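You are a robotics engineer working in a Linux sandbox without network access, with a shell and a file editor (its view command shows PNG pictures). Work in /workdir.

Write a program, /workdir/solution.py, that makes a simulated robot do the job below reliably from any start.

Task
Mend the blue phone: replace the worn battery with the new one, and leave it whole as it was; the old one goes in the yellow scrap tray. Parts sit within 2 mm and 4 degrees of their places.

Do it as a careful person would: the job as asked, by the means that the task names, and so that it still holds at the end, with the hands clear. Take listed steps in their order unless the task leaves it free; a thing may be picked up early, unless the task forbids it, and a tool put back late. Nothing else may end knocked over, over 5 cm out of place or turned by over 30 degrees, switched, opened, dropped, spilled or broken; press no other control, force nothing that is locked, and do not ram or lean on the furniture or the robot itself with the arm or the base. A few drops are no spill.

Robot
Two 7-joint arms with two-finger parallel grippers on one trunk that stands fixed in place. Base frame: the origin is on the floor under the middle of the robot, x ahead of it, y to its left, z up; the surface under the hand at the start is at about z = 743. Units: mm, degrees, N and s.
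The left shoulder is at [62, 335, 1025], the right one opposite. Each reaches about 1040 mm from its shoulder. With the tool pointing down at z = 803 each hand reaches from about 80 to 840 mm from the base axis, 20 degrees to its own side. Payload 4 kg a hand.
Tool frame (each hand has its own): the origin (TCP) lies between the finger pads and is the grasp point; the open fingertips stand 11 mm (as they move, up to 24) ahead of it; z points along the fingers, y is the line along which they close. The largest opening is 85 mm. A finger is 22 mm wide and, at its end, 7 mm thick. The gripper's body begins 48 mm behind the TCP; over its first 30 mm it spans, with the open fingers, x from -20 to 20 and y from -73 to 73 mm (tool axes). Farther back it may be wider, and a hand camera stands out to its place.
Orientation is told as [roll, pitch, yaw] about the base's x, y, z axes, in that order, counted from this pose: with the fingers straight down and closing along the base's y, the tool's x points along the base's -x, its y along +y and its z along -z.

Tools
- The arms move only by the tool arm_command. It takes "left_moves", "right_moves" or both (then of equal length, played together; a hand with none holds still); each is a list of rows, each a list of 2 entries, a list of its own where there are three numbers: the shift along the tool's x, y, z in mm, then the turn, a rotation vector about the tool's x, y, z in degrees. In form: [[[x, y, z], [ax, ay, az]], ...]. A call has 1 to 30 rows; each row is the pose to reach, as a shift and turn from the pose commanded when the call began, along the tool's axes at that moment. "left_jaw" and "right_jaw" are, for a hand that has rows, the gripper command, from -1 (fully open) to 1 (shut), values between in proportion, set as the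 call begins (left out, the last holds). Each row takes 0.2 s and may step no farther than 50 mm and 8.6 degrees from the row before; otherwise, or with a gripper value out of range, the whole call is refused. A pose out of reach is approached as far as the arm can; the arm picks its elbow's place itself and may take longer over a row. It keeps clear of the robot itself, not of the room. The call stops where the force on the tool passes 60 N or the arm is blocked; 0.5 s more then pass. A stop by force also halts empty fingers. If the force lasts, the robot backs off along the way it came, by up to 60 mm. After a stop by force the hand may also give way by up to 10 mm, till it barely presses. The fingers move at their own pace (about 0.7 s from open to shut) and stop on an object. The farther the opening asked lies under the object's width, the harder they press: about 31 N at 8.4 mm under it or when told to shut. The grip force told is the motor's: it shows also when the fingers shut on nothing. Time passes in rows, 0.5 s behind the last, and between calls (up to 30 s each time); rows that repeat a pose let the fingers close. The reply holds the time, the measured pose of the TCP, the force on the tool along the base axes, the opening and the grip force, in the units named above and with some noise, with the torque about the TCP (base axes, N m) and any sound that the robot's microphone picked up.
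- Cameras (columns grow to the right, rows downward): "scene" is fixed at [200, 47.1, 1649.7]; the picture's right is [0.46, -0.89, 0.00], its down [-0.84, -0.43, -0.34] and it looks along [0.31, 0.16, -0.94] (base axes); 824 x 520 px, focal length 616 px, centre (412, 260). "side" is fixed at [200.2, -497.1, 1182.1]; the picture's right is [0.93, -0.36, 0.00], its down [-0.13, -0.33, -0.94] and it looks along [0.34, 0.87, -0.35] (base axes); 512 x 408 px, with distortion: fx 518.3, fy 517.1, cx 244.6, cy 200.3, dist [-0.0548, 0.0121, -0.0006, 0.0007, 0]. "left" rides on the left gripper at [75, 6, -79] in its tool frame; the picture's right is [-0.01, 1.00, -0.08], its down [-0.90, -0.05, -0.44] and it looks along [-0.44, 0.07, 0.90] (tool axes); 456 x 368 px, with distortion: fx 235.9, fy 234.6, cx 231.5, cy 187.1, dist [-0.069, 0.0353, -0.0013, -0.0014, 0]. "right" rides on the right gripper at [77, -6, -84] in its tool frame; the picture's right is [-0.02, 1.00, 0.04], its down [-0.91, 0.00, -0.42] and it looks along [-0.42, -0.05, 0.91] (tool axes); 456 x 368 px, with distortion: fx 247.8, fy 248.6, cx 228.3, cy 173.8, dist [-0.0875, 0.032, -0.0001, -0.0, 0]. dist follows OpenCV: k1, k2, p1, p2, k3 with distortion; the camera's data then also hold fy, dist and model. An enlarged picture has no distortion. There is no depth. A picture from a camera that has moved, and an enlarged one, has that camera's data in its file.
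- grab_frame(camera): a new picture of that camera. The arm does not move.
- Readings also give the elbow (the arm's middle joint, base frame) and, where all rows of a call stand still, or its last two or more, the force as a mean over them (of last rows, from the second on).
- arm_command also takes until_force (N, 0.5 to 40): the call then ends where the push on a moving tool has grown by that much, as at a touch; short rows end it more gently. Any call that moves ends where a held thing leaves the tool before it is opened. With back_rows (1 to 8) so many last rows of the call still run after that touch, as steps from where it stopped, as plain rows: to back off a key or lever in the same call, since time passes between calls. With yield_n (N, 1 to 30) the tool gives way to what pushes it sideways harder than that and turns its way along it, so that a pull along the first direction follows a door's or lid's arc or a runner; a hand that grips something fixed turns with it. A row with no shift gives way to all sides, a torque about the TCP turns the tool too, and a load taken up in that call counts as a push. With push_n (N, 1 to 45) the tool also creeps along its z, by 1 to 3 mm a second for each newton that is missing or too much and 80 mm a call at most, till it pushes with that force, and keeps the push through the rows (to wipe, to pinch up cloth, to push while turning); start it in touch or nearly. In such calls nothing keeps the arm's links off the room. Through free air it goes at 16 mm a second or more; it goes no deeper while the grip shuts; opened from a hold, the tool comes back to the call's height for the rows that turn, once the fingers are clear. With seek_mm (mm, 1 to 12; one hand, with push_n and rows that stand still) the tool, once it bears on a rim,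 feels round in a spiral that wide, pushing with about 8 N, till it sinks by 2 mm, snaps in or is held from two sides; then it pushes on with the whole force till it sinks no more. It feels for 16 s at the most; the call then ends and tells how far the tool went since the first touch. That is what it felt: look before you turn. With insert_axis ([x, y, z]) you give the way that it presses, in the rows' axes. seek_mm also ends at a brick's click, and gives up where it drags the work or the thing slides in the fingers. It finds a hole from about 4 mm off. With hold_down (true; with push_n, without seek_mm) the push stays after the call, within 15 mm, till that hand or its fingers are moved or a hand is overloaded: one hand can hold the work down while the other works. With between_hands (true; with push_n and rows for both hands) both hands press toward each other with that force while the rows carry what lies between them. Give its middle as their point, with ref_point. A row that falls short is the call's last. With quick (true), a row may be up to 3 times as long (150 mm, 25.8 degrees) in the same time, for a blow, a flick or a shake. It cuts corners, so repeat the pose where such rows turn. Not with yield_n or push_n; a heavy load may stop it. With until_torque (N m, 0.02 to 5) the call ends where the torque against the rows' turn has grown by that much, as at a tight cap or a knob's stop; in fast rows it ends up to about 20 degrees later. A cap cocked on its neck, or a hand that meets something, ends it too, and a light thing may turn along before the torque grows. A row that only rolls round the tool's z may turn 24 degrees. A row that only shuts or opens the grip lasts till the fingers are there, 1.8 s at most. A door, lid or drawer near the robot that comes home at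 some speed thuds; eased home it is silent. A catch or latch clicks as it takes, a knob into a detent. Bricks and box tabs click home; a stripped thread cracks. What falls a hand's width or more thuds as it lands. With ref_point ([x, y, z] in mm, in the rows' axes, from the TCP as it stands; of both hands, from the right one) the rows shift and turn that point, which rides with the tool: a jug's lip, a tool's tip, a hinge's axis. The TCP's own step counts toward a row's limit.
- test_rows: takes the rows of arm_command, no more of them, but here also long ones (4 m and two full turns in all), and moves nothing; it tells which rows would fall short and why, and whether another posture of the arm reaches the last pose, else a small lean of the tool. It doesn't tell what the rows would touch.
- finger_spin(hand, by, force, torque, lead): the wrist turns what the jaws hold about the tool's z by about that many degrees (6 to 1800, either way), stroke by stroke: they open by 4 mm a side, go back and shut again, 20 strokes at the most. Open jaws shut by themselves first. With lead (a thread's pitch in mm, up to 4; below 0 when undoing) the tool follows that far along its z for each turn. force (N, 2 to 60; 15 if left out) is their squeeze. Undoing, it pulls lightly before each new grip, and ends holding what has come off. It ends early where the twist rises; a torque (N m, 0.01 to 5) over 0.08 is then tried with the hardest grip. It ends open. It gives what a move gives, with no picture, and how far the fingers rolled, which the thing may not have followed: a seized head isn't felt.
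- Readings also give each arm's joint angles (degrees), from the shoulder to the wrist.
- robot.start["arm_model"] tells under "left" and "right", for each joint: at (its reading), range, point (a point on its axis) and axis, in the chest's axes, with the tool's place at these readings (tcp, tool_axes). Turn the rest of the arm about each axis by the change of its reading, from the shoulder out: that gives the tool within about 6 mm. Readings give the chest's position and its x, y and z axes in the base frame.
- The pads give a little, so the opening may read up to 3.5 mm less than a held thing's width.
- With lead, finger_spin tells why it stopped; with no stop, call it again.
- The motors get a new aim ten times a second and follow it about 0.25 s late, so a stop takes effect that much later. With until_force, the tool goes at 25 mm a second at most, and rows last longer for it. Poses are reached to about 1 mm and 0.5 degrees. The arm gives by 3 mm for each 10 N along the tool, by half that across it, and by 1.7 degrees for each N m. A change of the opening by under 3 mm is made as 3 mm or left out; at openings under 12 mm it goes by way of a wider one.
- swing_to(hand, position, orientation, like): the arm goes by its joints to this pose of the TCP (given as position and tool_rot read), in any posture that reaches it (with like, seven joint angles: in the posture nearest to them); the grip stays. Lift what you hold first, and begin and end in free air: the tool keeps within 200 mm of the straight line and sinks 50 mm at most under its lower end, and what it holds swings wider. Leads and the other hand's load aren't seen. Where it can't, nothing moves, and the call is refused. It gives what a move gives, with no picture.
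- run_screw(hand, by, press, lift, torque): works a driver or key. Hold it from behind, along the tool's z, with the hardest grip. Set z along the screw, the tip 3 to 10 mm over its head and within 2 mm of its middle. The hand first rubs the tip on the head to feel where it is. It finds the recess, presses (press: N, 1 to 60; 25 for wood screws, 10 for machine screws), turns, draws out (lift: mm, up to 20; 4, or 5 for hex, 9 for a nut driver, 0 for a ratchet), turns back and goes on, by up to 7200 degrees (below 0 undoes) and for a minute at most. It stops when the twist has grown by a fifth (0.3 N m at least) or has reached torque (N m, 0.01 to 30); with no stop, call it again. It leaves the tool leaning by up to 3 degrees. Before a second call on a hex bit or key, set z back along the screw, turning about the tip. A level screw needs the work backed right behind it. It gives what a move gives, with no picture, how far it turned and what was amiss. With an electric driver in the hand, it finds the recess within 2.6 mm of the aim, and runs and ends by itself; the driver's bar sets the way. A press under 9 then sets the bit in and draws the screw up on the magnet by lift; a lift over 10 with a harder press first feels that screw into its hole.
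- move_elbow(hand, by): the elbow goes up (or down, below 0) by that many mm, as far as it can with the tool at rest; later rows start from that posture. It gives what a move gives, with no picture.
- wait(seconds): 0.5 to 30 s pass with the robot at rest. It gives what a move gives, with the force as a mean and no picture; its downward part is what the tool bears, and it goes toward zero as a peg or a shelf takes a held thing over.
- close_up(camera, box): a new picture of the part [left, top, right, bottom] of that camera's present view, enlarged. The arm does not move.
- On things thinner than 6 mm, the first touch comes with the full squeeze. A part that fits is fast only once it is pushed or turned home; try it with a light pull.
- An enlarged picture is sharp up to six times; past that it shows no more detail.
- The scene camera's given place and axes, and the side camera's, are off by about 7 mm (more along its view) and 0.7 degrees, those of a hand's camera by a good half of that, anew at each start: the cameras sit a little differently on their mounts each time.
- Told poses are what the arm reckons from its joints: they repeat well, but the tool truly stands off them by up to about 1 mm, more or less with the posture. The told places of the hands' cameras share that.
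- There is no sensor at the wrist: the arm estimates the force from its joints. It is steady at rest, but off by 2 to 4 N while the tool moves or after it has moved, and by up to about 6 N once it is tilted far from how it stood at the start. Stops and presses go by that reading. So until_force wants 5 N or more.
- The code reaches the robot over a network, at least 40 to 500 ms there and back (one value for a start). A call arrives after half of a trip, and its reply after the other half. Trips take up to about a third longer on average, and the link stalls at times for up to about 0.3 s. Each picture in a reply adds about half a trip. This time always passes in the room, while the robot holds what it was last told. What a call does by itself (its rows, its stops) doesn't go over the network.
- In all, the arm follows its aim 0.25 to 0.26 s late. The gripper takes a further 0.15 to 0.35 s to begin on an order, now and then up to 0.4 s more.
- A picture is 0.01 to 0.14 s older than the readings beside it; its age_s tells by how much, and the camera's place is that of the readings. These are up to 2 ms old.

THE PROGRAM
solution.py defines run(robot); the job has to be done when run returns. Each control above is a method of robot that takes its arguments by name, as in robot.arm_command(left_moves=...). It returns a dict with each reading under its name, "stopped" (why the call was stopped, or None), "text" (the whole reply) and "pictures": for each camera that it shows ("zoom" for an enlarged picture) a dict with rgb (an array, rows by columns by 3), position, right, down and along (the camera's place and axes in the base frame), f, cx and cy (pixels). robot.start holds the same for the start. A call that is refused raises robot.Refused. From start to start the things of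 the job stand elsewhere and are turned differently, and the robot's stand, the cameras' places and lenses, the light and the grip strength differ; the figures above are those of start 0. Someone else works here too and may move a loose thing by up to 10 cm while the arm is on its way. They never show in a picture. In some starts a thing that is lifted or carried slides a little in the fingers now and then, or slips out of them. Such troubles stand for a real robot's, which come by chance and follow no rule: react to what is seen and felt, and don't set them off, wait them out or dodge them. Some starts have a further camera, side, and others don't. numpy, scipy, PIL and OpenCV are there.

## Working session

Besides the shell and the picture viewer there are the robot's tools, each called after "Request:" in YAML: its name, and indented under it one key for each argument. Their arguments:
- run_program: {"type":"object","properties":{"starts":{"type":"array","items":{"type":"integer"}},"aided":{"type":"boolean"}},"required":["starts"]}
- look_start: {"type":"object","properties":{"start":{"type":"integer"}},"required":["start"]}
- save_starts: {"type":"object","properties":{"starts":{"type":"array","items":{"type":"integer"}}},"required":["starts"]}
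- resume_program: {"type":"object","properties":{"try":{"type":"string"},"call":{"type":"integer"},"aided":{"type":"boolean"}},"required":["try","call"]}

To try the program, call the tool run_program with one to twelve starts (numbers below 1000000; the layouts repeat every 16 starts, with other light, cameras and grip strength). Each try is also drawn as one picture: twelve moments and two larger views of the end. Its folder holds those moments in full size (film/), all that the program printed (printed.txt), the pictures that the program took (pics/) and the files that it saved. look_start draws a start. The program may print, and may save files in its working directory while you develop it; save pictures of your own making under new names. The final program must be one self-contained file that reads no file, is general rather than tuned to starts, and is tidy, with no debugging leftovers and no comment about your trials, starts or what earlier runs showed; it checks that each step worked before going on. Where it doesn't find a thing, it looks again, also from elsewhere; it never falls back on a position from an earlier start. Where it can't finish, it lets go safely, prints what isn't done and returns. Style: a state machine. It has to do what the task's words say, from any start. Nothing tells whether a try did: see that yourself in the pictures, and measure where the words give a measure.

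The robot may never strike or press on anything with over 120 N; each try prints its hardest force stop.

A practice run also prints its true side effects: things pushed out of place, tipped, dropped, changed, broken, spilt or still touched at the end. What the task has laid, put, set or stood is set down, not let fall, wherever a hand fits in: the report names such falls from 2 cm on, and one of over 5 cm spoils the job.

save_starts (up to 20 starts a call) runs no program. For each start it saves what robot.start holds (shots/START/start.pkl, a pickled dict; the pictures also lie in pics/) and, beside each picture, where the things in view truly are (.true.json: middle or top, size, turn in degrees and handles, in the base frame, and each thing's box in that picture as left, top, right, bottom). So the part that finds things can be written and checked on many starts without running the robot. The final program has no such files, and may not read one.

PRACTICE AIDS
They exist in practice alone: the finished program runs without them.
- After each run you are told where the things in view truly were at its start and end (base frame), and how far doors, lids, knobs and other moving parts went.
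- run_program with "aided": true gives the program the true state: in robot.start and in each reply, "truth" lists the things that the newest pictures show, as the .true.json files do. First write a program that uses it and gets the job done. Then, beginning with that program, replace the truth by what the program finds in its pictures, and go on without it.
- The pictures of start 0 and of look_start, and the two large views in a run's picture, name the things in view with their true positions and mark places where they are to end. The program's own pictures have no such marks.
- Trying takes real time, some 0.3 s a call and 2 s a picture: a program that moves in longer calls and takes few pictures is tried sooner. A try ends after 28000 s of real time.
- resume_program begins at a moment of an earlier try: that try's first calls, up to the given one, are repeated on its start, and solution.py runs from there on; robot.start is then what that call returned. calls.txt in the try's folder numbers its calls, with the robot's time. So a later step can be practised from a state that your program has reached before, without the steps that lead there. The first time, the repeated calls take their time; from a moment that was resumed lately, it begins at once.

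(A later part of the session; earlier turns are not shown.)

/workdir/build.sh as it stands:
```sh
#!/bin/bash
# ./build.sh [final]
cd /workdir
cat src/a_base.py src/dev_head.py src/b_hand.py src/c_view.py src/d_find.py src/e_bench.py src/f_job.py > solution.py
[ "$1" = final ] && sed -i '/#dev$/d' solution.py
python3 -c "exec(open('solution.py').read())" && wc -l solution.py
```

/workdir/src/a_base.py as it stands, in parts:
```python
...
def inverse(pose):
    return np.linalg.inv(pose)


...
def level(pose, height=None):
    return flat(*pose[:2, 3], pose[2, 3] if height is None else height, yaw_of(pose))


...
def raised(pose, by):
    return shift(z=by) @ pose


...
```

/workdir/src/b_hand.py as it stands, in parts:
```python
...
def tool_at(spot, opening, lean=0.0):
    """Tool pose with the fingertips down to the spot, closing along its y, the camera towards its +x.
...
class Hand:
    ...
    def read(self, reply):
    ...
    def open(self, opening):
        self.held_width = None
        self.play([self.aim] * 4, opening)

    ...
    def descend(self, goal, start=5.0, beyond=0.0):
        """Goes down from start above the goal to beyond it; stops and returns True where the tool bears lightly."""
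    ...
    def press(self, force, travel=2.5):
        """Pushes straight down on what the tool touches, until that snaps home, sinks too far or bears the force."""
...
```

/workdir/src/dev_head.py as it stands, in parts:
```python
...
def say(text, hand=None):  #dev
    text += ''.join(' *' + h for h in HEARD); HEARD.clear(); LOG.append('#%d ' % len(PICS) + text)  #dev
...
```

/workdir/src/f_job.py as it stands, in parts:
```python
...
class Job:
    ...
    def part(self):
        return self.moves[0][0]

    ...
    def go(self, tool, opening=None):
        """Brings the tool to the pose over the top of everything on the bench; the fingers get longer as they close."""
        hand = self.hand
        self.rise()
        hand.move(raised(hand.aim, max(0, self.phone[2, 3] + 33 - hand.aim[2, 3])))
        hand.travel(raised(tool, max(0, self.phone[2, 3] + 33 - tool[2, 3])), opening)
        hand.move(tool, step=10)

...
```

```bash
cd /workdir && cat src/f_job.py
```

```text
# ---------------------------------------------------------------- the job

BENCH_HEIGHT = 743.0    # roughly; the true height is found by touch
PHONE_HEIGHT = 37.0     # of the closed phone's top over the bench
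TRAY_RIM = 22.0
TRAY_FLOOR = 3.5
WIDE_OPEN = 85.0
LEANS = (0, 5, -5, 10, -10, 15, -15, 20, -20, 25, -25, 30, -30, 35, 40)
HAND_HULL = [[100, 0, -81], [0, 73, -60], [0, -73, -60], [60, 0, -300], [-60, 0, -300]]


class Part:
    """A part of the phone. Its seat (x, z) is told from the closed phone's top, its grip (x, depth) from its own."""

    def __init__(self, name, shape, scale, size, seat, grip, below=None, snaps=True):
        self.name, self.shape, self.below, self.snaps = name, shape, below, snaps
        self.length, self.width, self.thickness = np.multiply(size, scale)
        self.half = np.array([self.length, self.width]) / 2
        self.seat = shift(seat[0] * scale, 0, seat[1] * scale)
        self.grip = shift(grip[0] * scale, 0, -grip[1] * scale)
        self.pose = None        # where it was last seen
        self.in_tool = None     # how it lies in the fingers
        self.fast = False       # whether it sticks in its seat
        self.pulls = 0


def offset(target, pose):
    """How far the pose is off the target: sideways and upwards (mm), in turn and in tilt (degrees)."""
    miss = inverse(target) @ pose
    return np.hypot(*miss[:2, 3]), miss[2, 3], abs(yaw_of(miss)), tilt_of(miss)


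class Job:
    """Each state is a method that returns the next state; moves lists which part has still to go where."""

    def __init__(self, robot):
        self.robot = robot
        self.hands = [Hand(robot, side) for side in ("left", "right")]
        self.hand = None
        self.moves = None
        self.troubles = 0

    def run(self):
        state = self.survey
        while state:
            say('== ' + state.__name__ + (' ' + self.part.name + '>' + self.moves[0][1] if self.moves else ''))  #dev
            try:
                state = state()
            except (Trouble, self.robot.Refused) as trouble:
                say('TROUBLE %s' % trouble)  #dev
                print(f"{state.__name__}: {trouble}")
                self.troubles += 1
                state = None if state == self.give_up else self.recover if self.troubles < 12 else self.give_up

    @property
    def part(self):
        return self.moves[0][0]

    @property
    def place(self):
        return self.moves[0][1]

    # ------------------------------------------------------------ states: getting ready

    def survey(self):
        """Finds the phone, the new battery and the tray with a fixed camera, and chooses the arm."""
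        for hand in self.hands:
            self.stand_aside(hand)
        for picture in self.fixed_views():
            guess = flat(600, 0, BENCH_HEIGHT + PHONE_HEIGHT, 0)
            cover = search(picture, COVER_SHAPE, 1, guess, 480, 180, (0.93, 1, 1.07), (100, 1))
            if cover:
                break
        else:
            raise Trouble("the phone is not to be seen")
        self.set_phone(picture.at_height(cover.pose, guess[2, 3]))
        self.overview, self.overview_phone = picture, level(self.phone, self.bench)
        battery = search(picture, NEW_SHAPE, 1, level(self.phone, self.bench + 18), 350, 180, (0.95, 1.05), (100, 1))
        tray = find_tray(picture, level(self.phone, self.bench + TRAY_RIM), 380)
        self.battery_guess = picture.at_height(battery.pose, self.bench + 18) if battery else self.phone
        self.tray = tray[0] if tray else self.phone

        def strain(hand):
            farthest = max(np.linalg.norm(p[:2, 3] - hand.shoulder[:2]) for p in (self.battery_guess, self.tray))
            return not hand.reaches(tool_at(self.phone, 0)), farthest > ARM_REACH + 140

        self.hand = min(self.hands, key=strain)
        self.eye = Eye(self.hand)
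        return self.measure

    def measure(self):
        """Looks at the cover from several sides and touches it: that gives its pose, its size and the camera's mount."""
        hand, seen_at = self.hand, self.phone
        self.overlook(self.phone)
        picture = self.eye.wide()
        sightings = [search(picture, COVER_SHAPE, 1, self.phone, 80, 15, (0.9, 0.95, 1, 1.05, 1.1), (50, 2))]
        for yaw, height in ((-60, 60), (60, 60), (0, 18)):
            if not sightings[-1]:
                break
            pose = calibrate(sightings, self.phone[2, 3], 10)[2]
            self.go(self.stance(pose @ flat(0, 0, height, yaw), WIDE_OPEN), WIDE_OPEN)
            sightings.append(search(self.eye.close(pose, (85, 50)), COVER_SHAPE, 1, pose, 25, 5,
                                    (0.85, 0.9, 0.95, 1, 1.05, 1.1, 1.15), (50, 2)))
        if not sightings[-1]:
            raise Trouble("the hand's camera does not show the cover")
        pose = calibrate(sightings, self.phone[2, 3], 10)[2]
        if not self.touch(pose, 12, 15):
            raise Trouble("the cover is not where it was seen")
        self.eye.mount, self.scale, pose = calibrate(sightings, hand.pose[2, 3] - tip_length(0), 0.02)
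        say('cal s%.3f %s %s mount %s res %s grip %.0f' % (self.scale, hand.side, d6(np.eye(4), pose, 4), d6(np.eye(4), self.eye.mount), np.round([np.median(abs(g.edges.misses(g.picture.told @ self.eye.mount, pose, self.scale))) for g in sightings], 2), hand.reply[hand.side + '_finger_force']))  #dev
        self.set_phone(pose)
        self.holder = pose
        self.plan_moves(pose @ inverse(seen_at))
        return self.locate

    def set_phone(self, pose):
        self.phone = pose
        self.bench = pose[2, 3] - PHONE_HEIGHT
        self.ahead = flat(*pose[:2, 3], self.bench, (yaw_of(pose) + 45) % 90 - 45)

    def plan_moves(self, correction):
        scale = self.scale
        self.bay = Part("battery bay", BAY_SHAPE, scale, (90, 40, 3.5), (-10.2, -9.1), (0, 0))
        self.worn = Part("worn battery", WORN_SHAPE, scale, (62.4, 40, 4.9), (-10.2, -4.2), (0, 4.2), self.bay, False)
        self.new = Part("new battery", NEW_SHAPE, scale, (62.4, 40, 4.9), (-10.2, -4.2), (0, 4.2), self.bay, False)
        self.link = Part("flex link", LINK_SHAPE, scale, (90, 14, 4.4), (-10.2, -3.2), (-46, 3.7), self.worn)
        self.frame = Part("inner frame", FRAME_SHAPE, scale, (120.6, 55, 7.3), (0, -1.8), (0, 5.8), self.link)
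        self.cover = Part("back cover", COVER_SHAPE, scale, (125, 59.4, 9.1), (0, 0), (0, 6.2), self.frame)
        for part in (self.bay, self.worn, self.link, self.frame, self.cover):
            part.pose, part.fast = self.phone @ part.seat, True
        self.new.pose, self.tray = correction @ self.battery_guess, correction @ self.tray
        self.taken = {}
        self.moves = [(self.cover, "bench"), (self.frame, "bench"), (self.link, "bench"), (self.worn, "tray"),
                      (self.bay, "stays"),
                      (self.new, "seat"), (self.link, "seat"), (self.frame, "seat"), (self.cover, "seat")]

    # ------------------------------------------------------------ states: taking a part up

    def locate(self):
        """Finds the part; if it sticks in the phone, the phone has first to sit firmly in its holder."""
        part = self.part
        self.find(part)
        if not part.fast:
            return self.pick
        aside, up, twist, tilt = offset(self.holder @ part.seat, part.pose)
        say('seat %s' % d6(self.holder @ part.seat, part.pose))  #dev
        if self.place != "seat" and (aside > 2.2 or up > 2 or twist > 1.8 or tilt > 1.8):
            self.moves.insert(0, (self.with_chassis(part), "holder"))
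            raise Trouble("the phone has shifted in its holder")
        if up > 0.45:
            self.touch(part.pose, 3, 5)
            self.hand.press(45)
            self.find(part)
        if self.place == "stays":
            self.phone = level(part.pose @ inverse(part.seat), self.phone[2, 3])
            self.link.below = self.new
            return self.next_move
        return self.loosen

    def with_chassis(self, top):
        """The whole phone as one part, known by what lies uppermost in it."""
        x, z = top.seat[[0, 2], 3] / self.scale
        whole = Part("phone", top.shape, self.scale, (125, 59.4, 12.6 + z), (x, z), (-x, 12.3 + z))
        whole.pose, whole.in_tool = top.pose, top.in_tool
        top.pose, top.fast = self.holder @ top.seat, True
        return whole

    def pick(self):
        self.grasp(self.part, self.grasp_pose(self.part))
        return self.lift

    def loosen(self):
        """Frees the part while a finger holds the chassis down, since the holder lets go of that easily."""
        part = self.part
        part.pulls += 1
        if part is self.cover:
            self.pry_cover(1 if part.pulls % 2 else -1)
        elif part is self.frame:
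            self.rock_frame()
        else:
            self.lever_out(part, 1 if part.pulls % 2 else -1)
        return self.lift

    def pry_cover(self, side):
        """With the hand rolled, one pad grips the chassis and the other the cover; rolling on parts them."""
        hand, cover = self.hand, self.cover
        seam = level(cover.pose) @ shift(z=-cover.thickness)
        self.grasp(cover, tool_at(seam @ turn(x=4 * side), cover.width))
        say('grip %.1f' % (hand.opening - cover.width))  #dev
        start = raised(hand.aim, 0 if "pop" in hand.sounds else -4)
        for angle in np.arange(1.5, 9):
            hand.move(swung(start, seam, turn(x=angle * side)))
            say('pry %.1f F%.0f T%.1f' % (angle, hand.force[2], np.linalg.norm(hand.reply[hand.side + '_wrist_torque'])))  #dev
            if "pop" in hand.sounds:
                break
        hand.move(swung(raised(start, 4), seam, turn(x=2 * side)))
        hand.open(cover.width + 10)
        hand.steer(self.grasp_pose(cover))
        hand.grip(cover.width)

    def rock_frame(self):
        """The fingers lean back, so that their corners stand on the chassis and their pads roll the frame up."""
        hand, frame = self.hand, self.frame
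        tips = level(frame.pose) @ shift(z=0.9 - frame.thickness)
        self.grasp(frame, tool_at(tips, frame.width))
        say('grip %.1f' % (hand.opening - frame.width))  #dev
        start = hand.aim
        for angle in range(4, 25, 4):
            if "pop" in hand.sounds:
                break
            hand.move(raised(swung(start, tips, turn(y=-angle)), -6), step=3)
            say('rock %.1f F%.0f T%.1f' % (angle, hand.force[2], np.linalg.norm(hand.reply[hand.side + '_wrist_torque'])))  #dev

    def lever_out(self, part, side):
        """The fingertips stand on the floor beside the part, and the hand rolls over one of them."""
        hand = self.hand
        floor = level(part.pose) @ shift(part.grip[0, 3], 0, -part.thickness)
        self.grasp(part, tool_at(floor, part.width + 7), beyond=4)
        say('grip %.1f' % (hand.opening - part.width))  #dev
        upright, start = hand.pose, hand.aim
        pivot = floor @ shift(y=-side * (part.width / 2 + 7))
        angle = side * (12 if part is self.link else 7)
        hand.play([swung(start, pivot, turn(x=angle * k / 8)) for k in range(1, 9)])
        say('lever F%.0f' % hand.force[2])  #dev
        hand.move(raised(hand.aim, 9), step=3)
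        hand.move(raised(upright, 9))
        part.pose = raised(part.pose, 9)

    def lift(self):
        """Raises the part just clear of the phone, and makes sure that the rest of the phone has stayed."""
        hand, part = self.hand, self.part
        from_seat = part.below and offset(self.phone @ part.seat, part.pose)[0] < 4
        part.in_tool = inverse(hand.pose) @ part.pose
        hand.move(raised(hand.aim, hand.lag() + max(self.carrying_height(part) - part.pose[2, 3], 6)), step=3)
        self.see_held(part, (0, -6, 6, -12))
        say('held %s' % d6(inverse(part.in_tool), tool_at(part.grip, part.width)))  #dev
        if from_seat and not self.rest_has_stayed(part):
            print(f"the whole phone came up with the {part.name}; putting it back")
            self.moves.insert(0, (self.with_chassis(part), "holder"))
        else:
            part.fast = False
        self.taken.pop(part, None)
        return self.carry

    def rest_has_stayed(self, part):
        expected = self.phone @ part.below.seat
        mark = Shape([part.below.shape.first_mark])
        away = {self.link: (0, 28), self.worn: (-20, 0), self.new: (-20, 0)}.get(part, (-40, 0))
        self.hand.move(shift(*self.phone[:2, :2] @ away) @ self.hand.aim, step=10)
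        seen = search(self.eye.close(expected, part.below.half + 10), mark, self.scale, expected, 7, 3, give=(1, 0.5))
        say('rest %s' % (seen and '%.2f %s' % (seen.support, d6(expected, seen.pose, 4))))  #dev
        return seen is not None and abs(offset(expected, seen.pose)[1]) < 5

    # ------------------------------------------------------------ states: putting it down

    def carry(self):
        if self.place == "seat" and not self.suits_seat(self.part):
            self.moves.insert(0, (self.part, "bench"))
        return {"bench": self.park, "tray": self.scrap}.get(self.place, self.insert)

    def suits_seat(self, part):
        """Whether the part, as it lies in the fingers, can be brought all the way into its seat."""
        reach = tip_length(part.width)
        corners = apply(inverse(part.in_tool), [[-9, 0, reach], [9, 0, reach]])
        along = corners[:, 0].mean() - part.grip[0, 3]
        return (-8 < along < (3 if part is self.link else 8) and corners[:, 2].min() > -part.thickness - 1.0
                and self.usable(self.target(part) @ inverse(part.in_tool), -5))

    def park(self):
        hand, part = self.hand, self.part
        around = level(self.phone, self.bench)
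        taken = [(inverse(around) @ pose, half) for pose, half in self.taken.values()]
        for spot in free_places(self.overview, self.overview_phone, part.half, taken):
            target = around @ spot @ shift(z=part.thickness) @ turn(z=180 * (part.in_tool[0, 0] < 0))
            if self.usable(target @ inverse(part.in_tool)) and self.usable(tool_at(around @ spot, 0)):
                break
        else:
            raise Trouble("there is no room on the bench")
        self.hover(part, target)
        touched = hand.descend(target @ inverse(part.in_tool), 28, 8)
        if not touched or (hand.pose @ part.in_tool)[2, 3] > target[2, 3] + 12:
            self.taken[len(self.taken)] = target, part.half
            raise Trouble("that place on the bench is not free")
        self.release(part)
        self.taken[part] = level(part.pose), part.half
        return self.next_move

    def scrap(self):
        hand, part = self.hand, self.part
        self.hover(part, self.tray_target(part))
        self.see_tray()
        target = self.tray_target(part)
        self.hover(part, target)
        touched = hand.descend(target @ inverse(part.in_tool), 25, 8)
        if not touched or (hand.pose @ part.in_tool)[2, 3] > target[2, 3] + 8:
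            raise Trouble("the battery does not reach the tray's floor")
        self.release(part)
        return self.check_tray

    def tray_target(self, part):
        """The part in the middle of the tray, lying across it and tipped as little as the arm's reach allows."""
        for lean in LEANS:
            for yaw in sorted((0, 180), key=lambda a: abs(wrap(yaw_of(self.tray) + a - yaw_of(part.pose)))):
                height = TRAY_FLOOR + part.thickness + part.half[0] * abs(np.sin(np.radians(lean)))
                target = level(self.tray, self.bench + height) @ turn(z=yaw) @ turn(y=-lean)
                if self.usable(target @ inverse(part.in_tool)):
                    return target
        raise Trouble("the tray is out of reach")

    def check_tray(self):
        self.overlook(self.tray)
        picture = self.eye.wide()
        tray = find_tray(picture, self.tray, 200)
        battery = search(picture, WORN_SHAPE, self.scale, level(self.worn.pose), 130, 180)
        if not tray or not battery:
            raise Trouble("the worn battery is not to be seen in the tray")
        self.tray, self.worn.pose = tray[0], battery.pose
        say('in tray %s' % d6(level(self.tray, self.bench), battery.pose))  #dev
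        inside = np.all(np.abs((inverse(self.tray) @ battery.pose)[:2, 3]) < tray[1] - 15)
        if not inside or battery.pose[2, 3] > self.bench + 18 or tilt_of(battery.pose) > 12:
            raise Trouble("the worn battery does not lie in the tray")
        return self.next_move

    def target(self, part):
        if self.place == "holder":
            return self.holder @ part.seat
        if part is self.cover:
            return level(self.frame.pose, self.phone[2, 3])
        return self.phone @ part.seat

    def insert(self):
        """Lowers the part into its seat, watched by the camera; where it stays high, tries a little to each side."""
        hand, part = self.hand, self.part
        target = self.target(part)
        self.hover(part, target)
        nudges = [(0, 0), (0.6, 0), (-0.6, 0), (0, 0.6), (0, -0.6), (0.6, 0.6), (-0.6, -0.6), (0.6, -0.6), (-0.6, 0.6)]
        for _ in range(9):
            aim = target @ shift(*nudges[0])
            hand.descend(aim @ inverse(part.in_tool), part.thickness + 2, 5)
            self.see_held(part)
            say('insert %s' % d6(target, part.pose))  #dev
            aside, up, twist, tilt = offset(aim, part.pose)
            is_down = up < (1.7 if part.snaps else 1.2) and tilt < (4 if part is self.link else 1.5)
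            is_true = aside < 0.6 and twist < 0.6
            if is_down and (is_true or part not in (self.link, self.frame)):
                part.fast = hand.press(30 if part.snaps else 12, 2.0)
                break
            if is_true:
                nudges.pop(0)
            hand.move(raised(hand.aim, hand.lag() + 5), step=3)
            self.see_held(part)
        else:
            hand.descend(target @ inverse(part.in_tool), part.thickness + 2, 5)
        self.release(part)
        return self.fasten

    def fasten(self):
        """Presses the part home with the fingertips, and checks how it sits."""
        part = self.part
        self.check_seat(part, 2.0)
        self.touch(part.pose, 3, 5)
        while self.hand.press(45 if part.snaps else 30):
            part.fast = self.place == "seat"
        self.check_seat(part, 0.8)
        return self.next_move

    def check_seat(self, part, proud):
        self.find(part)
        say('sits %s' % d6(self.phone @ part.seat, part.pose))  #dev
        aside, up, twist, tilt = offset(self.target(part), part.pose)
        if aside > (2.0 if self.place == "holder" else 1.3) or up > proud or twist > 1.8 or tilt > 1.8:
            raise Trouble(f"the {part.name} does not sit right")

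    def next_move(self):
        part, place = self.moves.pop(0)
        if place != "holder":
            self.troubles = 0
        elif self.part.pulls >= 6:
            return self.give_up
        return self.locate if self.moves else self.finish

    def finish(self):
        self.withdraw()
        print("The battery is replaced, the phone is closed and the worn battery lies in the tray.")

    # ------------------------------------------------------------ states: when something went wrong

    def recover(self):
        if self.hand:
            self.rise()
        if not self.moves:
            return self.survey if self.moves is None else None
        if self.hand.held_width:
            if self.part.in_tool is not None:
                self.part.pose = self.hand.pose @ self.part.in_tool
            return self.lift
        self.part.in_tool = None
        return self.locate

    def give_up(self):
        if self.moves is None:
            print("Not done: the phone has not been opened.")
        else:
            print("Not done: " + ", ".join(f"{part.name} to the {place}" for part, place in self.moves if place != "stays"))
        if self.hand and self.hand.held_width:
            self.hand.descend(self.hand.pose, 0, self.hand.pose[2, 3] - self.bench)
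            self.hand.open(self.hand.opening + 8)
        if self.hand:
            self.withdraw()

    # ------------------------------------------------------------ moving about

    def usable(self, tool, margin=5.0):
        """Whether the arm reaches the pose, and the hand keeps off the leaflet that leans back behind the phone."""
        hull = apply(inverse(self.ahead) @ tool, HAND_HULL)
        return self.hand.reaches(tool, margin) and np.all(hull[:, 0] - 0.3 * hull[:, 2] < 105 - margin)

    def stance(self, spot, opening):
        """The tool over the spot, leaning only as far as it must."""
        for lean in LEANS:
            if self.usable(tool_at(spot, opening, lean), 0):
                return tool_at(spot, opening, lean)
        raise Trouble("that place is out of reach")

    def grasp_pose(self, part):
        """A grip across the part, either way round, that also serves to put it in its seat."""
        pose = part.pose if tilt_of(part.pose) > 2.5 else level(part.pose)
        ways = (0,) if part is self.link else (0, 180)
        grips = sorted(((way, lean) for way in ways for lean in LEANS), key=lambda g: abs(g[1]) + g[0] / 15)
        grips = [tool_at(part.grip @ turn(z=way), part.width, lean) for way, lean in grips]
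        grips = [grip for grip in grips if self.usable(pose @ grip)]
        if not grips:
            raise Trouble(f"the {part.name} is out of reach")
        return pose @ next((grip for grip in grips if self.usable(self.phone @ part.seat @ grip)), grips[0])

    def carrying_height(self, part):
        return self.phone[2, 3] + part.thickness + 7

    def tips(self, tool):
        return apply(tool, [0, 0, tip_length(self.hand.opening)])

    def rise(self):
        missing = self.phone[2, 3] + 8 - self.tips(self.hand.aim)[2]
        if missing > 0:
            self.hand.move(raised(self.hand.aim, missing), step=8)

    def go(self, tool, opening=None):
        """Brings the tool to the pose over the top of everything on the bench; the fingers get longer as they close."""
        hand = self.hand
        self.rise()
        hand.move(raised(hand.aim, max(0, self.phone[2, 3] + 33 - hand.aim[2, 3])))
        hand.travel(raised(tool, max(0, self.phone[2, 3] + 33 - tool[2, 3])), opening)
        hand.move(tool, step=10)

    def hover(self, part, target):
        """Carries the part to above the target, low so that it would not fall far, and sees how it lies now."""
        dip = part.half[0] * np.sin(np.radians(tilt_of(target)))
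        self.hand.travel(raised(target, self.carrying_height(part) + dip - target[2, 3]) @ inverse(part.in_tool))
        self.see_held(part)

    def overlook(self, pose, aside=(0, 0)):
        """Brings the camera high above the pose, or as near to that as the arm reaches."""
        spot = flat(*pose[:2, 3], self.bench + 190, yaw_of(self.ahead)) @ shift(aside[0] - 45, aside[1])
        home = np.r_[self.hand.shoulder[:2] + (350, 0) - spot[:2, 3], 0]
        for share in np.linspace(0, 1, 30):
            tool = tool_at(shift(*home * share) @ spot, WIDE_OPEN, 15)
            if self.usable(tool, 15):
                return self.go(tool, None if self.hand.held_width else WIDE_OPEN)

    def stand_aside(self, hand):
        spot = flat(340, hand.outward * (470 + 40 * (self.troubles % 3)), BENCH_HEIGHT + 285, 0)
        hand.swing(tool_at(spot, WIDE_OPEN), like=[0, 20, 0, 90, 0, 70, 0])

    def withdraw(self):
        self.overlook(self.ahead @ shift(-120))

    def grasp(self, part, tool, beyond=0.0):
        hand = self.hand
        room = 7 if part.fast and part.width < 50 else 11
        self.go(raised(tool, part.thickness + 12), part.width + room)
        hand.descend(tool, part.thickness + 2, beyond)
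        hand.sounds.clear()
        part.in_tool = None
        hand.grip(part.width)

    def release(self, part):
        """Lets go, and makes sure that the part stays behind and does not cling to a finger."""
        hand = self.hand
        hand.ease()
        down, part.pose = hand.aim, hand.pose @ part.in_tool
        height, part.in_tool = part.pose[2, 3], None
        hand.open(hand.opening + 6)
        for _ in range(10):
            hand.move(raised(down, 12), step=4)
            seen = self.see(part, level(part.pose), 12, 8, (0.92, 1, 1.1))
            say('released %s' % (seen and d6(part.pose, seen.pose)))  #dev
            if not seen or seen.pose[2, 3] < height + 3:
                part.pose = seen.pose if seen else part.pose
                return
            hand.move(down, step=4)

    # ------------------------------------------------------------ looking

    def see(self, part, guess, radius, swing, zooms=(1.0,)):
        picture = self.eye.close(guess, part.half + radius + 4)
        return search(picture, part.shape, self.scale, guess, radius, swing, zooms)

    def see_held(self, part, tips=(0, -6, 6)):
        """Measures how the part lies in the fingers; it may have slid or tipped there."""
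        part.pose = self.hand.pose @ part.in_tool
        picture = self.eye.close(part.pose, part.half + 12)
        for tip in tips:
            guess = swung(part.pose, part.pose @ part.grip, turn(y=tip))
            seen = search(picture, part.shape, self.scale, guess, 12, 3, (0.96, 1, 1.04), enough=0.75)
            if seen:
                part.pose, part.in_tool = seen.pose, inverse(self.hand.pose) @ seen.pose
                return
        say('NOT SEEN HELD')  #dev

    def fixed_views(self):
        for camera in ("scene", "side"):
            if camera in self.robot.start["pictures"]:
                yield Picture(self.robot.grab_frame(camera=camera)["pictures"][camera])

    def wider_views(self, pose):
        """Pictures of the pose's surroundings, from one place after another."""
        for aside in ((0, 0), (-60, 110), (-60, -110)):
            self.overlook(pose, aside)
            yield self.eye.wide()
        self.stand_aside(self.hand)
        yield from self.fixed_views()

    def look_at(self, part):
        """Measures the part from close above where it is thought to lie; tells whether it is there."""
        for _ in range(3):
            tool = self.grasp_pose(part)
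            spot = part.pose[:3, 3] + (0, 0, max(15, self.bench + 30 - part.pose[2, 3]))
            tool[:3, 3] += spot - apply(tool, [0, 0, tip_length(WIDE_OPEN)])
            if offset(self.phone, part.pose)[0] < 150:
                tool = raised(tool, max(0, self.phone[2, 3] + 8 - spot[2]))
            self.go(tool, WIDE_OPEN)
            seen = self.see(part, part.pose, 14, 10, (0.94, 1, 1.06))
            if not seen:
                return False
            aside, up, twist, _ = offset(part.pose, seen.pose)
            part.pose = seen.pose
            if aside < 5 and abs(up) < 5 and twist < 5:
                break
        return True

    def find(self, part):
        if self.look_at(part):
            return
        print(f"looking for the {part.name}")
        around = level(part.pose, self.bench + 15)
        for picture in self.wider_views(around):
            swing = 90 if part is self.link else 180
            seen = search(picture, part.shape, self.scale, around, 260, swing, (0.96, 1.02, 1.1), (30, 15))
            say('search %s' % (seen and '%.2f %s' % (seen.support, d6(self.phone, seen.pose))))  #dev
            if seen and self.bench - 15 < seen.pose[2, 3] < self.phone[2, 3] + 25:
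                part.pose = seen.pose
                if self.look_at(part):
                    return
        raise Trouble(f"the {part.name} is not to be found")

    def see_tray(self):
        """Makes sure of the tray's place, from above it and else from farther off."""
        for picture in itertools.chain([self.eye.wide()], self.wider_views(self.tray)):
            tray = find_tray(picture, self.tray, 220)
            say('tray %s' % (tray and '%s %s' % (d6(self.tray, tray[0], 4), tray[1].round())))  #dev
            if tray and tray[1][0] > 42 and tray[1][1] > 52:
                self.tray = tray[0]
                return
        raise Trouble("the tray is not to be found")


def run(robot):
    try:  #dev
        return Job(robot).run()  #dev
    finally:  #dev
        say('end'); open('log.txt', 'w').write('\n'.join(LOG) + '\n'); pickle.dump(PICS, open('pics.pkl', 'wb'))  #dev
    Job(robot).run()
```

```bash
cd /workdir && python3 - <<'E'
p='src/f_job.py'
s=open(p).read()
s=s.replace('''    def grasp(self, part, tool, beyond=0.0):
''','''    def touch(self, pose, start, beyond):
        """Comes down on the middle of the pose with shut fingers; tells whether they met something."""
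        tool = tool_at(level(pose), 0)
        self.go(raised(tool, start + 8), 0)
        if self.hand.opening > 2:
            self.hand.open(0)
        return self.hand.descend(tool, start, beyond)

    def grasp(self, part, tool, beyond=0.0):
''')
open(p,'w').write(s)
E
./build.sh
```

```text
1191 solution.py
```

Request:
run_program:
  starts: [0,5]

```text
start 0: the program ran to its end; ended at 855 s after 834 calls; force stops 0; side effects: none; picture: runs/033_start0/film.png
truly, at the start (base frame, mm): new battery middle [437.0, 132.0, 758.0], turned 69.0 degrees; phone chassis middle [539.0, 270.0, 772.0], turned -80.0 degrees; blue back cover middle [539.0, 270.0, 775.0], turned -80.0 degrees; scrap top [616.0, 161.0, 747.0], turned -86.0 degrees; blue parts board middle [556.0, 450.0, 746.0], turned -113.0 degrees; small battery board middle [427.0, 98.0, 750.0], turned -116.0 degrees; blue cleaning caddy middle [546.0, -221.0, 765.0], turned -76.0 degrees; white keymat middle [452.0, 712.0, 759.0], turned -56.0 degrees; yellow scrap tray middle [616.0, 161.0, 756.0], turned -86.0 degrees; clear screen lens middle [506.0, 748.0, 757.0], turned -56.0 degrees; silver arrow pad middle [407.0, 771.0, 759.0], turned -56.0 degrees
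truly, at the end (base frame, mm): new battery middle [530.0, 268.0, 773.0], turned -80.0 degrees; phone chassis middle [539.0, 270.0, 772.0], turned -80.0 degrees; black inner frame middle [539.0, 270.0, 775.0], turned -80.0 degrees; blue back cover middle [539.0, 270.0, 775.0], turned -80.0 degrees; worn battery middle [618.0, 161.0, 750.0], turned 95.0 degrees; scrap top [616.0, 163.0, 747.0], turned -86.0 degrees; small battery board middle [427.0, 99.0, 750.0], turned -116.0 degrees; yellow scrap tray middle [616.0, 163.0, 756.0], turned -86.0 degrees; blue parts board middle [556.0, 450.0, 746.0], turned -112.0 degrees; leaflet middle [792.0, 199.0, 866.0], turned -82.0 degrees; blue cleaning caddy middle [546.0, -221.0, 765.0], turned -76.0 degrees
fasten: the flex link does not sit right
fasten: the flex link does not sit right
fasten: the flex link does not sit right
The battery is replaced, the phone is closed and the worn battery lies in the tray.

start 5: the program ran to its end; ended at 710 s after 671 calls; force stops 0; side effects: none; picture: runs/033_start5/film.png
truly, at the start (base frame, mm): new battery middle [617.0, 18.0, 749.0], turned -94.0 degrees; phone chassis middle [558.0, 120.0, 762.0], turned -91.0 degrees; blue back cover middle [558.0, 120.0, 766.0], turned -91.0 degrees; scrap top [463.0, -33.0, 737.0], turned -82.0 degrees; blue parts board middle [488.0, 311.0, 736.0], turned -112.0 degrees; yellow scrap tray middle [463.0, -33.0, 745.0], turned -82.0 degrees; small display middle [541.0, 546.0, 748.0], turned -121.0 degrees; small battery board middle [612.0, -12.0, 740.0], turned -103.0 degrees; blue cleaning caddy middle [516.0, -371.0, 752.0], turned -78.0 degrees; clear screen lens middle [487.0, 579.0, 748.0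], turned -121.0 degrees; white keymat middle [432.0, 612.0, 749.0], turned -121.0 degrees; red front cover middle [551.0, 631.0, 744.0], turned -121.0 degrees; leaflet middle [815.0, 104.0, 860.0], turned -96.0 degrees; wide parts board middle [526.0, 644.0, 739.0], turned -121.0 degrees; silver arrow pad middle [469.0, 680.0, 749.0], turned -121.0 degrees; green main board middle [589.0, 694.0, 747.0], turned -121.0 degrees
truly, at the end (base frame, mm): new battery middle [548.0, 120.0, 764.0], turned -91.0 degrees; phone chassis middle [558.0, 120.0, 762.0], turned -91.0 degrees; amber flex link middle [548.0, 120.0, 765.0], turned -91.0 degrees; blue back cover middle [558.0, 120.0, 766.0], turned -91.0 degrees; worn battery middle [465.0, -34.0, 740.0], turned -82.0 degrees; scrap top [463.0, -33.0, 737.0], turned -82.0 degrees; yellow scrap tray middle [463.0, -33.0, 745.0], turned -82.0 degrees; blue parts board middle [488.0, 311.0, 736.0], turned -112.0 degrees; small battery board middle [612.0, -12.0, 740.0], turned -103.0 degrees; blue cleaning caddy middle [516.0, -371.0, 752.0], turned -78.0 degrees; white spray bottle middle [642.0, -521.0, 789.0], turned -91.0 degrees; small wooden rack middle [612.0, -586.0, 771.0], turned -91.0 degrees; leaflet middle [815.0, 104.0, 860.0], turned -96.0 degrees
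fasten: the flex link does not sit right
The battery is replaced, the phone is closed and the worn battery lies in the tray.
```

```bash
cd /workdir && cat runs/033_start0/log.txt | cut -c1-150; ls runs/033_start0
```

```text
#0 == survey
#2 == measure
touch [-0.9 -0.6 -0.7 -0.5 -0.8 -0.5  0.3] 1.7 at 0.2 F7
#6 cal s0.995 left (538.9 269.2 779.5 9.9) mount (1.5 -.8 -1.0 .3 -.4 -.1) res [0.1  0.12 0.13 0.12] grip 21
#6 == locate back cover>bench
#7 seat (.1 -.1 0 .0 .1 .0)
#7 == loosen back cover>bench
free [-0.7 -1.1 -0.3 -0.7 -0.2 -0.8] miss (.2 -.3 .1 -.3 .0 .5)
#7 grip 1.4
#7 pry 1.5 F8 T0.4
#7 pry 2.5 F8 T0.1 *pop *pop
#7 == lift back cover>bench *snap
#8 held (.1 -.1 -1.3 -.3 .1 .1)
#9 rest 1.00 (.1 -.7 -.4 -.1)
#9 == carry back cover>bench
#9 == park back cover>bench
touch [-0.5 -0.6 -0.5 -0.4 -0.1 -0.5 -0.5 -0.  -0.5  0.6] 1.8 at 5.8 F4
#11 released (-.3 -.6 .3 .0 .3 -.1)
#11 == next_move back cover>bench
#11 == locate inner frame>bench
#12 seat (-.2 -.6 -.5 .0 .4 -.1)
#12 == loosen inner frame>bench
free [-0.7 -0.9 -0.3 -1.2 -0.6 -0.9] miss (-.2 .0 .2 -.1 .2 0)
#12 grip 0.6
#12 rock 4.0 F12 T0.5
#12 rock 8.0 F13 T0.3 *pop
#12 == lift inner frame>bench
#13 held (2.5 .0 -.5 .0 -7.2 .4)
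#14 rest 1.00 (.1 -.4 -.1 .0)
#14 == carry inner frame>bench
#14 == park inner frame>bench
touch [-0.1  0.3 -0.4 -0.3 -0.2 -0.4 -0.5 -0.3 -0.3 -0.7 -0.4  0.2  0.   1.4] 2.9 at 0.9 F8
#16 released (-.3 -.4 -1.2 .1 .3 -.2)
#16 == next_move inner frame>bench
#16 == locate flex link>bench
#17 seat (.1 0 0 -.2 .2 .0)
#17 == loosen flex link>bench
touch [-0.9 -0.8 -0.5 -0.4  0.9] 2.2 at 0.0 F7
#17 grip 0.1 *pop
#17 lever F6 *snap *pop
#17 == lift flex link>bench
#18 held (-.2 -1.3 -.2 -3.0 .7 .6)
#19 rest 1.00 (-.1 -.4 -.3 -.3)
#19 == carry flex link>bench
#19 == park flex link>bench
touch [-0.6 -0.6 -0.4 -0.4 -0.6 -0.1 -1.  -0.5 -0.7  1. ] 2.3 at 6.3 F6
#21 released (.2 .1 -.4 -.3 .4 .2)
#21 == next_move flex link>bench
#21 == locate worn battery>tray
#22 seat (.3 -.1 -.2 -.1 .2 -.3)
#22 == loosen worn battery>tray
touch [-1.  -0.7 -0.9 -0.7  0.5] 2.0 at 0.3 F6
#22 grip 0.4
#22 lever F8
#22 == lift worn battery>tray
#23 held (-.3 -.2 .0 .0 -.2 .1)
#24 rest 1.00 (-.1 -.3 -.3 -.3)
#24 == carry worn battery>tray
#24 == scrap worn battery>tray
#26 tray (14.0 1.0 .0 18.0) [36. 59.]
#27 tray (-4.2 .8 .0 1.3) [47. 60.]
touch [-1.5 -1.6 -1.4 -1.5 -0.9 -1.1 -1.3 -1.2 -1.2 -1.1 -1.6 -0.4] 1.1 at 0.1 F3
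#29 released (.5 -1.3 0 .0 0 .2)
#29 == check_tray worn battery>tray
#30 in tray (1.5 -1.0 7.1 -4.6 2.0 179.7)
#30 == next_move worn battery>tray
#30 == locate battery bay>stays
#31 seat (0 -.1 -.4 -.2 .4 -.2)
#31 == next_move battery bay>stays
#31 == locate new battery>seat
#32 == pick new battery>seat
free [-1.5 -0.8 -1.  -1.  -1. ] miss (-.5 .2 .1 -.2 -.1 0)
#32 == lift new battery>seat
#33 held (.2 .2 0 .2 0 .4)
#33 == carry new battery>seat
#33 == insert new battery>seat
touch [-0.6 -0.1  1.3] 2.8 at 4.2 F8
#35 insert (.8 -.2 .1 0 .8 .1)
#35 press F13 (0 -.1 -.4 .1)
#36 released (-.1 .0 .2 -.1 -.6 -.2)
#36 == fasten new battery>seat
#37 sits (.6 -.1 -.1 0 .3 .1)
touch [-0.9 -1.1  0.4] 1.8 at 0.3 F7
#37 press F31 (.0 .0 .0 0)
#38 sits (.6 -.2 -.3 0 .2 .1)
#38 == next_move new battery>seat
#38 == locate flex link>seat
#39 == pick flex link>seat
free [-0.2 -0.8 -0.2 -0.1  0. ] miss (.9 .3 -.3 -.1 .2 .3)
#39 == lift flex link>seat
#40 held (-.7 .1 -.1 -.2 -.5 -.2)
#40 == carry flex link>seat
#40 == insert flex link>seat
touch [-1.  -0.8 -0.7  0.   0.4] 1.9 at -0.2 F8
#42 insert (.1 -.1 .9 -.1 -1.3 -.6)
touch [-1.4 -0.7 -0.7 -0.1  0.5] 2.0 at -0.1 F7
#44 insert (.1 -.2 .9 .2 -1.3 .0)
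#44 press F34 (.1 0 -.8 .1)
#45 released (-.3 -.2 .5 -.5 1.6 -2.9)
#45 == fasten flex link>seat
#46 sits (.4 .1 1.1 .1 .1 -2.8)
#46 TROUBLE the flex link does not sit right
#46 == recover flex link>seat
#46 == locate flex link>seat
#47 == pick flex link>seat
free [-0.8 -0.5 -1.  -0.5 -1.3] miss (.1 .0 .6 .3 -.1 .0)
#47 == lift flex link>seat
#48 held (.5 -.1 -.2 -.2 -.1 1.5)
#49 rest 1.00 (-.1 -.4 -.3 .1)
#49 == carry flex link>seat
#49 == insert flex link>seat
touch [-0.9 -0.8 -0.5  0.   0.7] 2.1 at -0.0 F6
#51 insert (.3 -.5 1.2 -.2 -1.4 .0)
#51 press F34 (-.1 .1 -.7 0)
#52 released (-.2 .0 .4 .1 1.5 -3.4)
#52 == fasten flex link>seat
#53 sits (.1 -.2 1.1 .0 .1 -3.4)
#53 TROUBLE the flex link does not sit right
#53 == recover flex link>seat
#53 == locate flex link>seat
#54 == pick flex link>seat
free [-0.5 -0.1 -1.1 -0.2 -1.1] miss (-.2 -.6 .7 .0 .0 -.3)
#54 == lift flex link>seat
#55 held (.2 -.3 -.5 -.5 0 .8)
#56 rest 1.00 (.1 -.4 -.3 .1)
#56 == carry flex link>seat
#56 == insert flex link>seat
touch [-0.9 -0.6 -0.6 -0.2  0.8] 2.1 at 0.0 F5
#58 insert (.3 -.3 .9 -.1 -.8 .1)
#58 press F33 (.0 .0 -.4 .0)
#59 released (-.3 -.1 .1 .2 1.0 -3.0)
#59 == fasten flex link>seat
#60 sits (.4 -.2 1.1 0 .1 -2.9)
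#60 TROUBLE the flex link does not sit right
#60 == recover flex link>seat
#60 == locate flex link>seat
#61 == pick flex link>seat
free [-0.8 -0.4 -1.2 -0.7] miss (-.1 -.2 -.1 -.1 .1 .1)
#61 == lift flex link>seat
#62 held (-.2 -.4 .1 -.2 0 .6)
#63 rest 1.00 (.1 -.5 -.2 .1)
#63 == carry flex link>seat
#63 == insert flex link>seat
touch [-1.1 -0.5 -1.  -0.1  0.9] 2.5 at 0.4 F7
#65 insert (.1 .0 1.0 -.4 -1.3 .3)
#65 press F34 (0 -.1 -.6 .0)
#66 released (.0 -.1 .2 .1 1.4 -1.1)
#66 == fasten flex link>seat
#67 sits (.1 .2 1.2 -.1 .1 -.8)
touch [-1.2 -0.7  0.3] 1.6 at 0.1 F4
#67 press F6 (-.2 -.4 -1.1 -.1) *snap
#67 press F49 (.1 0 -.6 .0)
#68 sits (.1 -.1 -.4 .0 .1 -.3)
#68 == next_move flex link>seat
#68 == locate inner frame>seat
#69 == pick inner frame>seat
free [-0.4  0.1 -0.4  0.1 -0.2 -0.3] miss (-.3 -.7 .1 .2 .0 .0)
#69 == lift inner frame>seat
#70 held (.5 .1 .3 .3 -.3 .1)
#70 == carry inner frame>seat
#70 == insert inner frame>seat
touch [-0.8 -1.  -0.9 -0.2 -0.7  0.9] 2.3 at 0.6 F6
#72 insert (-.2 -.4 .7 .1 .1 -.2)
#72 press F24 (-.2 .3 -1.4 .1) *snap
#73 released (.4 0 .3 -.1 .8 .0)
#73 == fasten inner frame>seat
#74 sits (-.1 -.1 -.3 0 .4 -.2)
touch [-0.9 -0.9  0.7] 2.1 at 0.6 F6
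#74 press F46 (.1 -.1 -.7 0)
#75 sits (-.2 -.1 -.3 0 .3 -.2)
#75 == next_move inner frame>seat
#75 == locate back cover>seat
#76 == pick back cover>seat
free [-0.9 -0.3 -0.5 -0.4 -0.8 -0.2] miss (-.3 -.2 -.3 -.1 0 .1)
#76 == lift back cover>seat
#77 held (.4 .0 -.2 -.3 -.2 .1)
#77 == carry back cover>seat
#77 == insert back cover>seat
touch [-1.  -0.8 -0.4 -0.8 -0.5  0.2] 1.6 at 0.7 F5
#79 insert (.3 -.3 .9 .1 0 .3)
#79 press F19 (1.0 -.1 -6.9 0)
#80 released (-.7 .1 6.9 -.3 .3 .0)
#81 released (-.8 .1 7.0 -.2 .3 .0)
#82 released (-.8 .1 7.1 -.2 .3 .0)
#83 released (-.8 .1 7.0 -.3 .3 .0)
#84 released (-.8 .1 7.1 -.4 .3 .0)
#85 released (-.8 .1 7.1 -.2 .3 .0)
#86 released (-.9 .0 7.0 -.1 .3 .0)
#87 released (-.8 .1 7.0 -.3 .3 .0)
#88 released (-.8 .1 7.0 -.4 .3 .0)
#89 released (-.8 .1 7.0 -.4 .3 .0)
#89 == fasten back cover>seat
#91 sits (0 -.6 1.1 .1 .1 0)
touch [-1.  -0.4  0.5] 1.8 at 0.3 F6
#91 press F37 (-.5 -.1 -1.8 -.1) *snap
#91 press F46 (0 .0 -.6 .1)
#92 sits (0 .1 -.1 .2 .1 -.1)
#92 == next_move back cover>seat
#92 == finish
#92 end
calls.txt
film
film.png
log.txt
pics
pics.pkl
printed.txt
solution.py
```

View /workdir/runs/033_start0/film.png

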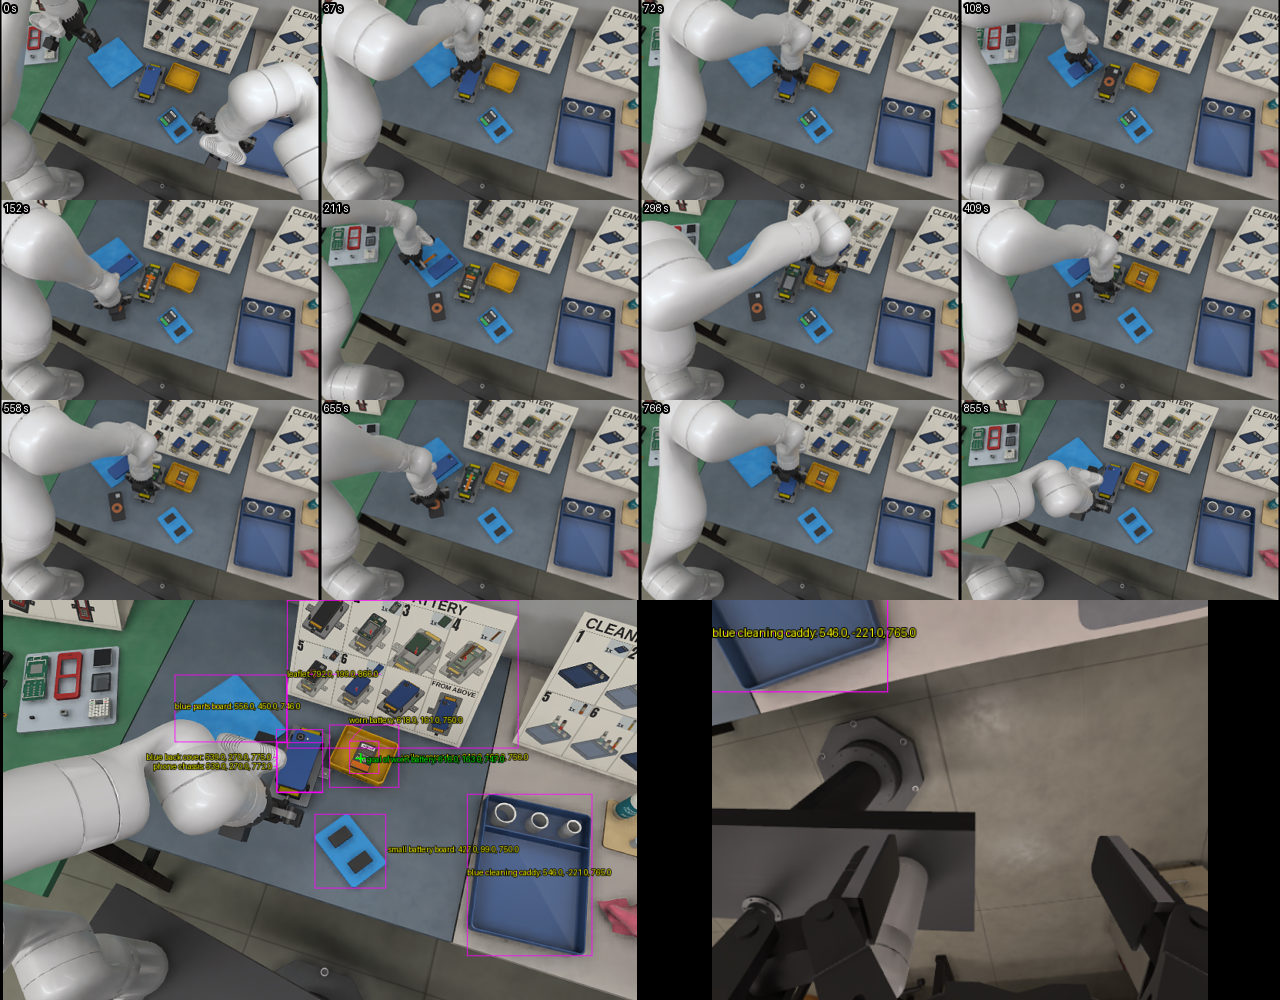

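```bash
cd /workdir && cat > tools/lg.py <<'E'
import sys,re
# compact log view
for d in sys.argv[1:]:
    print('#####',d)
    out=[]
    for l in open(d+'/log.txt').read().splitlines():
        if l.startswith('free'): continue
        if l.startswith('touch'):
            l='t'+re.sub(r'.* at ','@',l)
        m=re.match(r'#(\d+) == (\w+) ?([^*]*)(.*)',l)
        if m:
            if m[2]=='locate': out.append('\n#%s %s:'%(m[1],m[3].strip()))
            if m[4]: out.append(m[4])
            continue
        l=re.sub(r'^#\d+ ','',l)
        out.append(l+';')
    print(' '.join(out))
E
python3 tools/lg.py runs/033_start5
```

```text
##### runs/033_start5
t@-1.9 F6; cal s1.005 left (558.0 119.8 77.1 -1.3) mount (1.7 -4.0 3.2 0 -.2 .3) res [0.15 0.1  0.15 0.14] grip 34; 
#6 back cover>bench: seat (.2 -.1 -.1 .1 .2 .0); grip 0.7; pry 1.5 F8 T0.3 *pop *pop; *snap held (-.4 -.3 -1.9 -.2 -.3 -.3); rest 1.00 (.2 -.6 0 -.1); t@5.6 F7; released (-.1 -.4 -.6 .2 -.1 -.1); 
#11 inner frame>bench: seat (.3 -.5 .0 -.1 .3 -.1); grip -0.1; rock 4.0 F11 T0.7; rock 8.0 F14 T0.7 *pop; held (1.5 -.2 -.3 .2 -6.3 .4); rest 1.00 (.3 -.5 .2 .0); t@6.1 F4; released (-.1 .1 -.7 -.1 .2 -.1); 
#16 flex link>bench: seat (.4 -.1 .3 -.2 -.1 .0); t@-0.4 F3; grip -0.1; lever F5 *pop; held (-1.0 -1.2 0 -2.5 1.4 .2); rest 1.00 (.3 -.3 -.2 .0); t@0.5 F8; released (.1 -.5 -.7 -.1 -.1 -.1); 
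#21 worn battery>tray: seat (.5 .0 .0 0 .1 .0); t@0.2 F5; grip 0.6; lever F6; held (-.6 -.1 -.1 .0 -.2 .1); rest 1.00 (.2 -.2 0 .0); tray (17.0 -1.0 .0 18.0) [35. 57.]; tray (1.0 -3.0 .0 18.0) [49. 57.]; t@0.2 F5; released (.3 .3 -.1 .1 0 -.1); in tray (2.2 .6 5.9 .1 3.9 -.1); 
#30 battery bay>stays: seat (.1 .1 -.2 0 .3 .0); 
#31 new battery>seat: held (.6 .0 .1 -.8 -.5 179.9); t@0.2 F7; insert (-.4 -.4 .1 0 -.2 -.2); press F14 (0 .1 -.1 .0); released (.2 .2 .1 .1 .0 .0); sits (.2 -.2 .1 0 .1 -.2); t@-0.0 F6; press F31 (.0 .0 -.1 0); sits (.2 -.4 .1 0 .1 -.2); 
#38 flex link>seat: held (.1 -.5 .3 -.2 .1 .5); t@0.1 F7; insert (.7 -.3 1.2 .1 -1.8 -.1); t@-0.1 F7; insert (.3 -.1 1.1 .1 -1.7 -.2); press F33 (.1 -.1 -.1 .0); released (-.3 -.1 .6 .1 1.5 -2.6); sits (.4 -.1 1.7 .1 -.2 -2.8); TROUBLE the flex link does not sit right; 
#46 flex link>seat: held (-.4 -.4 .1 -.8 .5 .8); rest 1.00 (0 -.7 0 -.2); t@0.3 F4; insert (.4 -.2 1.5 .0 -1.3 -.1); press F31 (.1 -.3 -.6 0); released (-.3 .3 .5 -.1 .9 -.5); sits (.6 .3 1.6 0 -.3 -.6); t@-0.3 F5; press F16 (-.4 .4 -1.7 0) *snap; press F47 (.0 -.2 -.5 0); sits (.3 .0 .5 0 -.2 -.5); 
#54 inner frame>seat: held (.5 0 -.2 .2 -.4 .2); t@0.9 F4; insert (-.1 .2 .9 .1 -.2 -.1); press F22 (.0 -.2 -1.1 0) *snap; released (0 .1 -.1 .1 .5 .0); sits (.2 .0 -.2 0 .3 0); t@0.1 F5; press F48 (.0 -.1 -.6 0); sits (-.1 .1 .0 -.1 .3 -.1); 
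#61 back cover>seat: held (.6 -.2 .3 -.4 -.3 0); t@1.0 F5; insert (.6 .0 1.0 0 .1 .2); press F29 (-.3 .1 -1.2 -.1) *snap; released (-.4 -.2 -.2 .1 .2 0); sits (-.1 -.1 -.1 .0 .2 .0); t@0.1 F6; press F46 (.1 .0 -.5 .1); sits (0 -.1 .0 .0 .2 .0); end;
```

```bash
cd /workdir && python3 - <<'E'
p='src/f_job.py'
s=open(p).read()
s=s.replace('''                part.fast = hand.press(30 if part.snaps else 12, 2.0)
                break
''','''                if part in (self.frame, self.cover):
                    part.fast = hand.press(30, 2.0)
                    part.in_tool = inverse(hand.pose) @ part.pose
                break
''')
s=s.replace('''        hand.open(hand.opening + 6)
''','''        was = hand.opening  #dev
        hand.open(hand.opening + (1.5 if self.place == "seat" else 6))
        say('opened %.1f' % (hand.opening - was))  #dev
''')
open(p,'w').write(s)
E
./build.sh
```

```text
1195 solution.py
```

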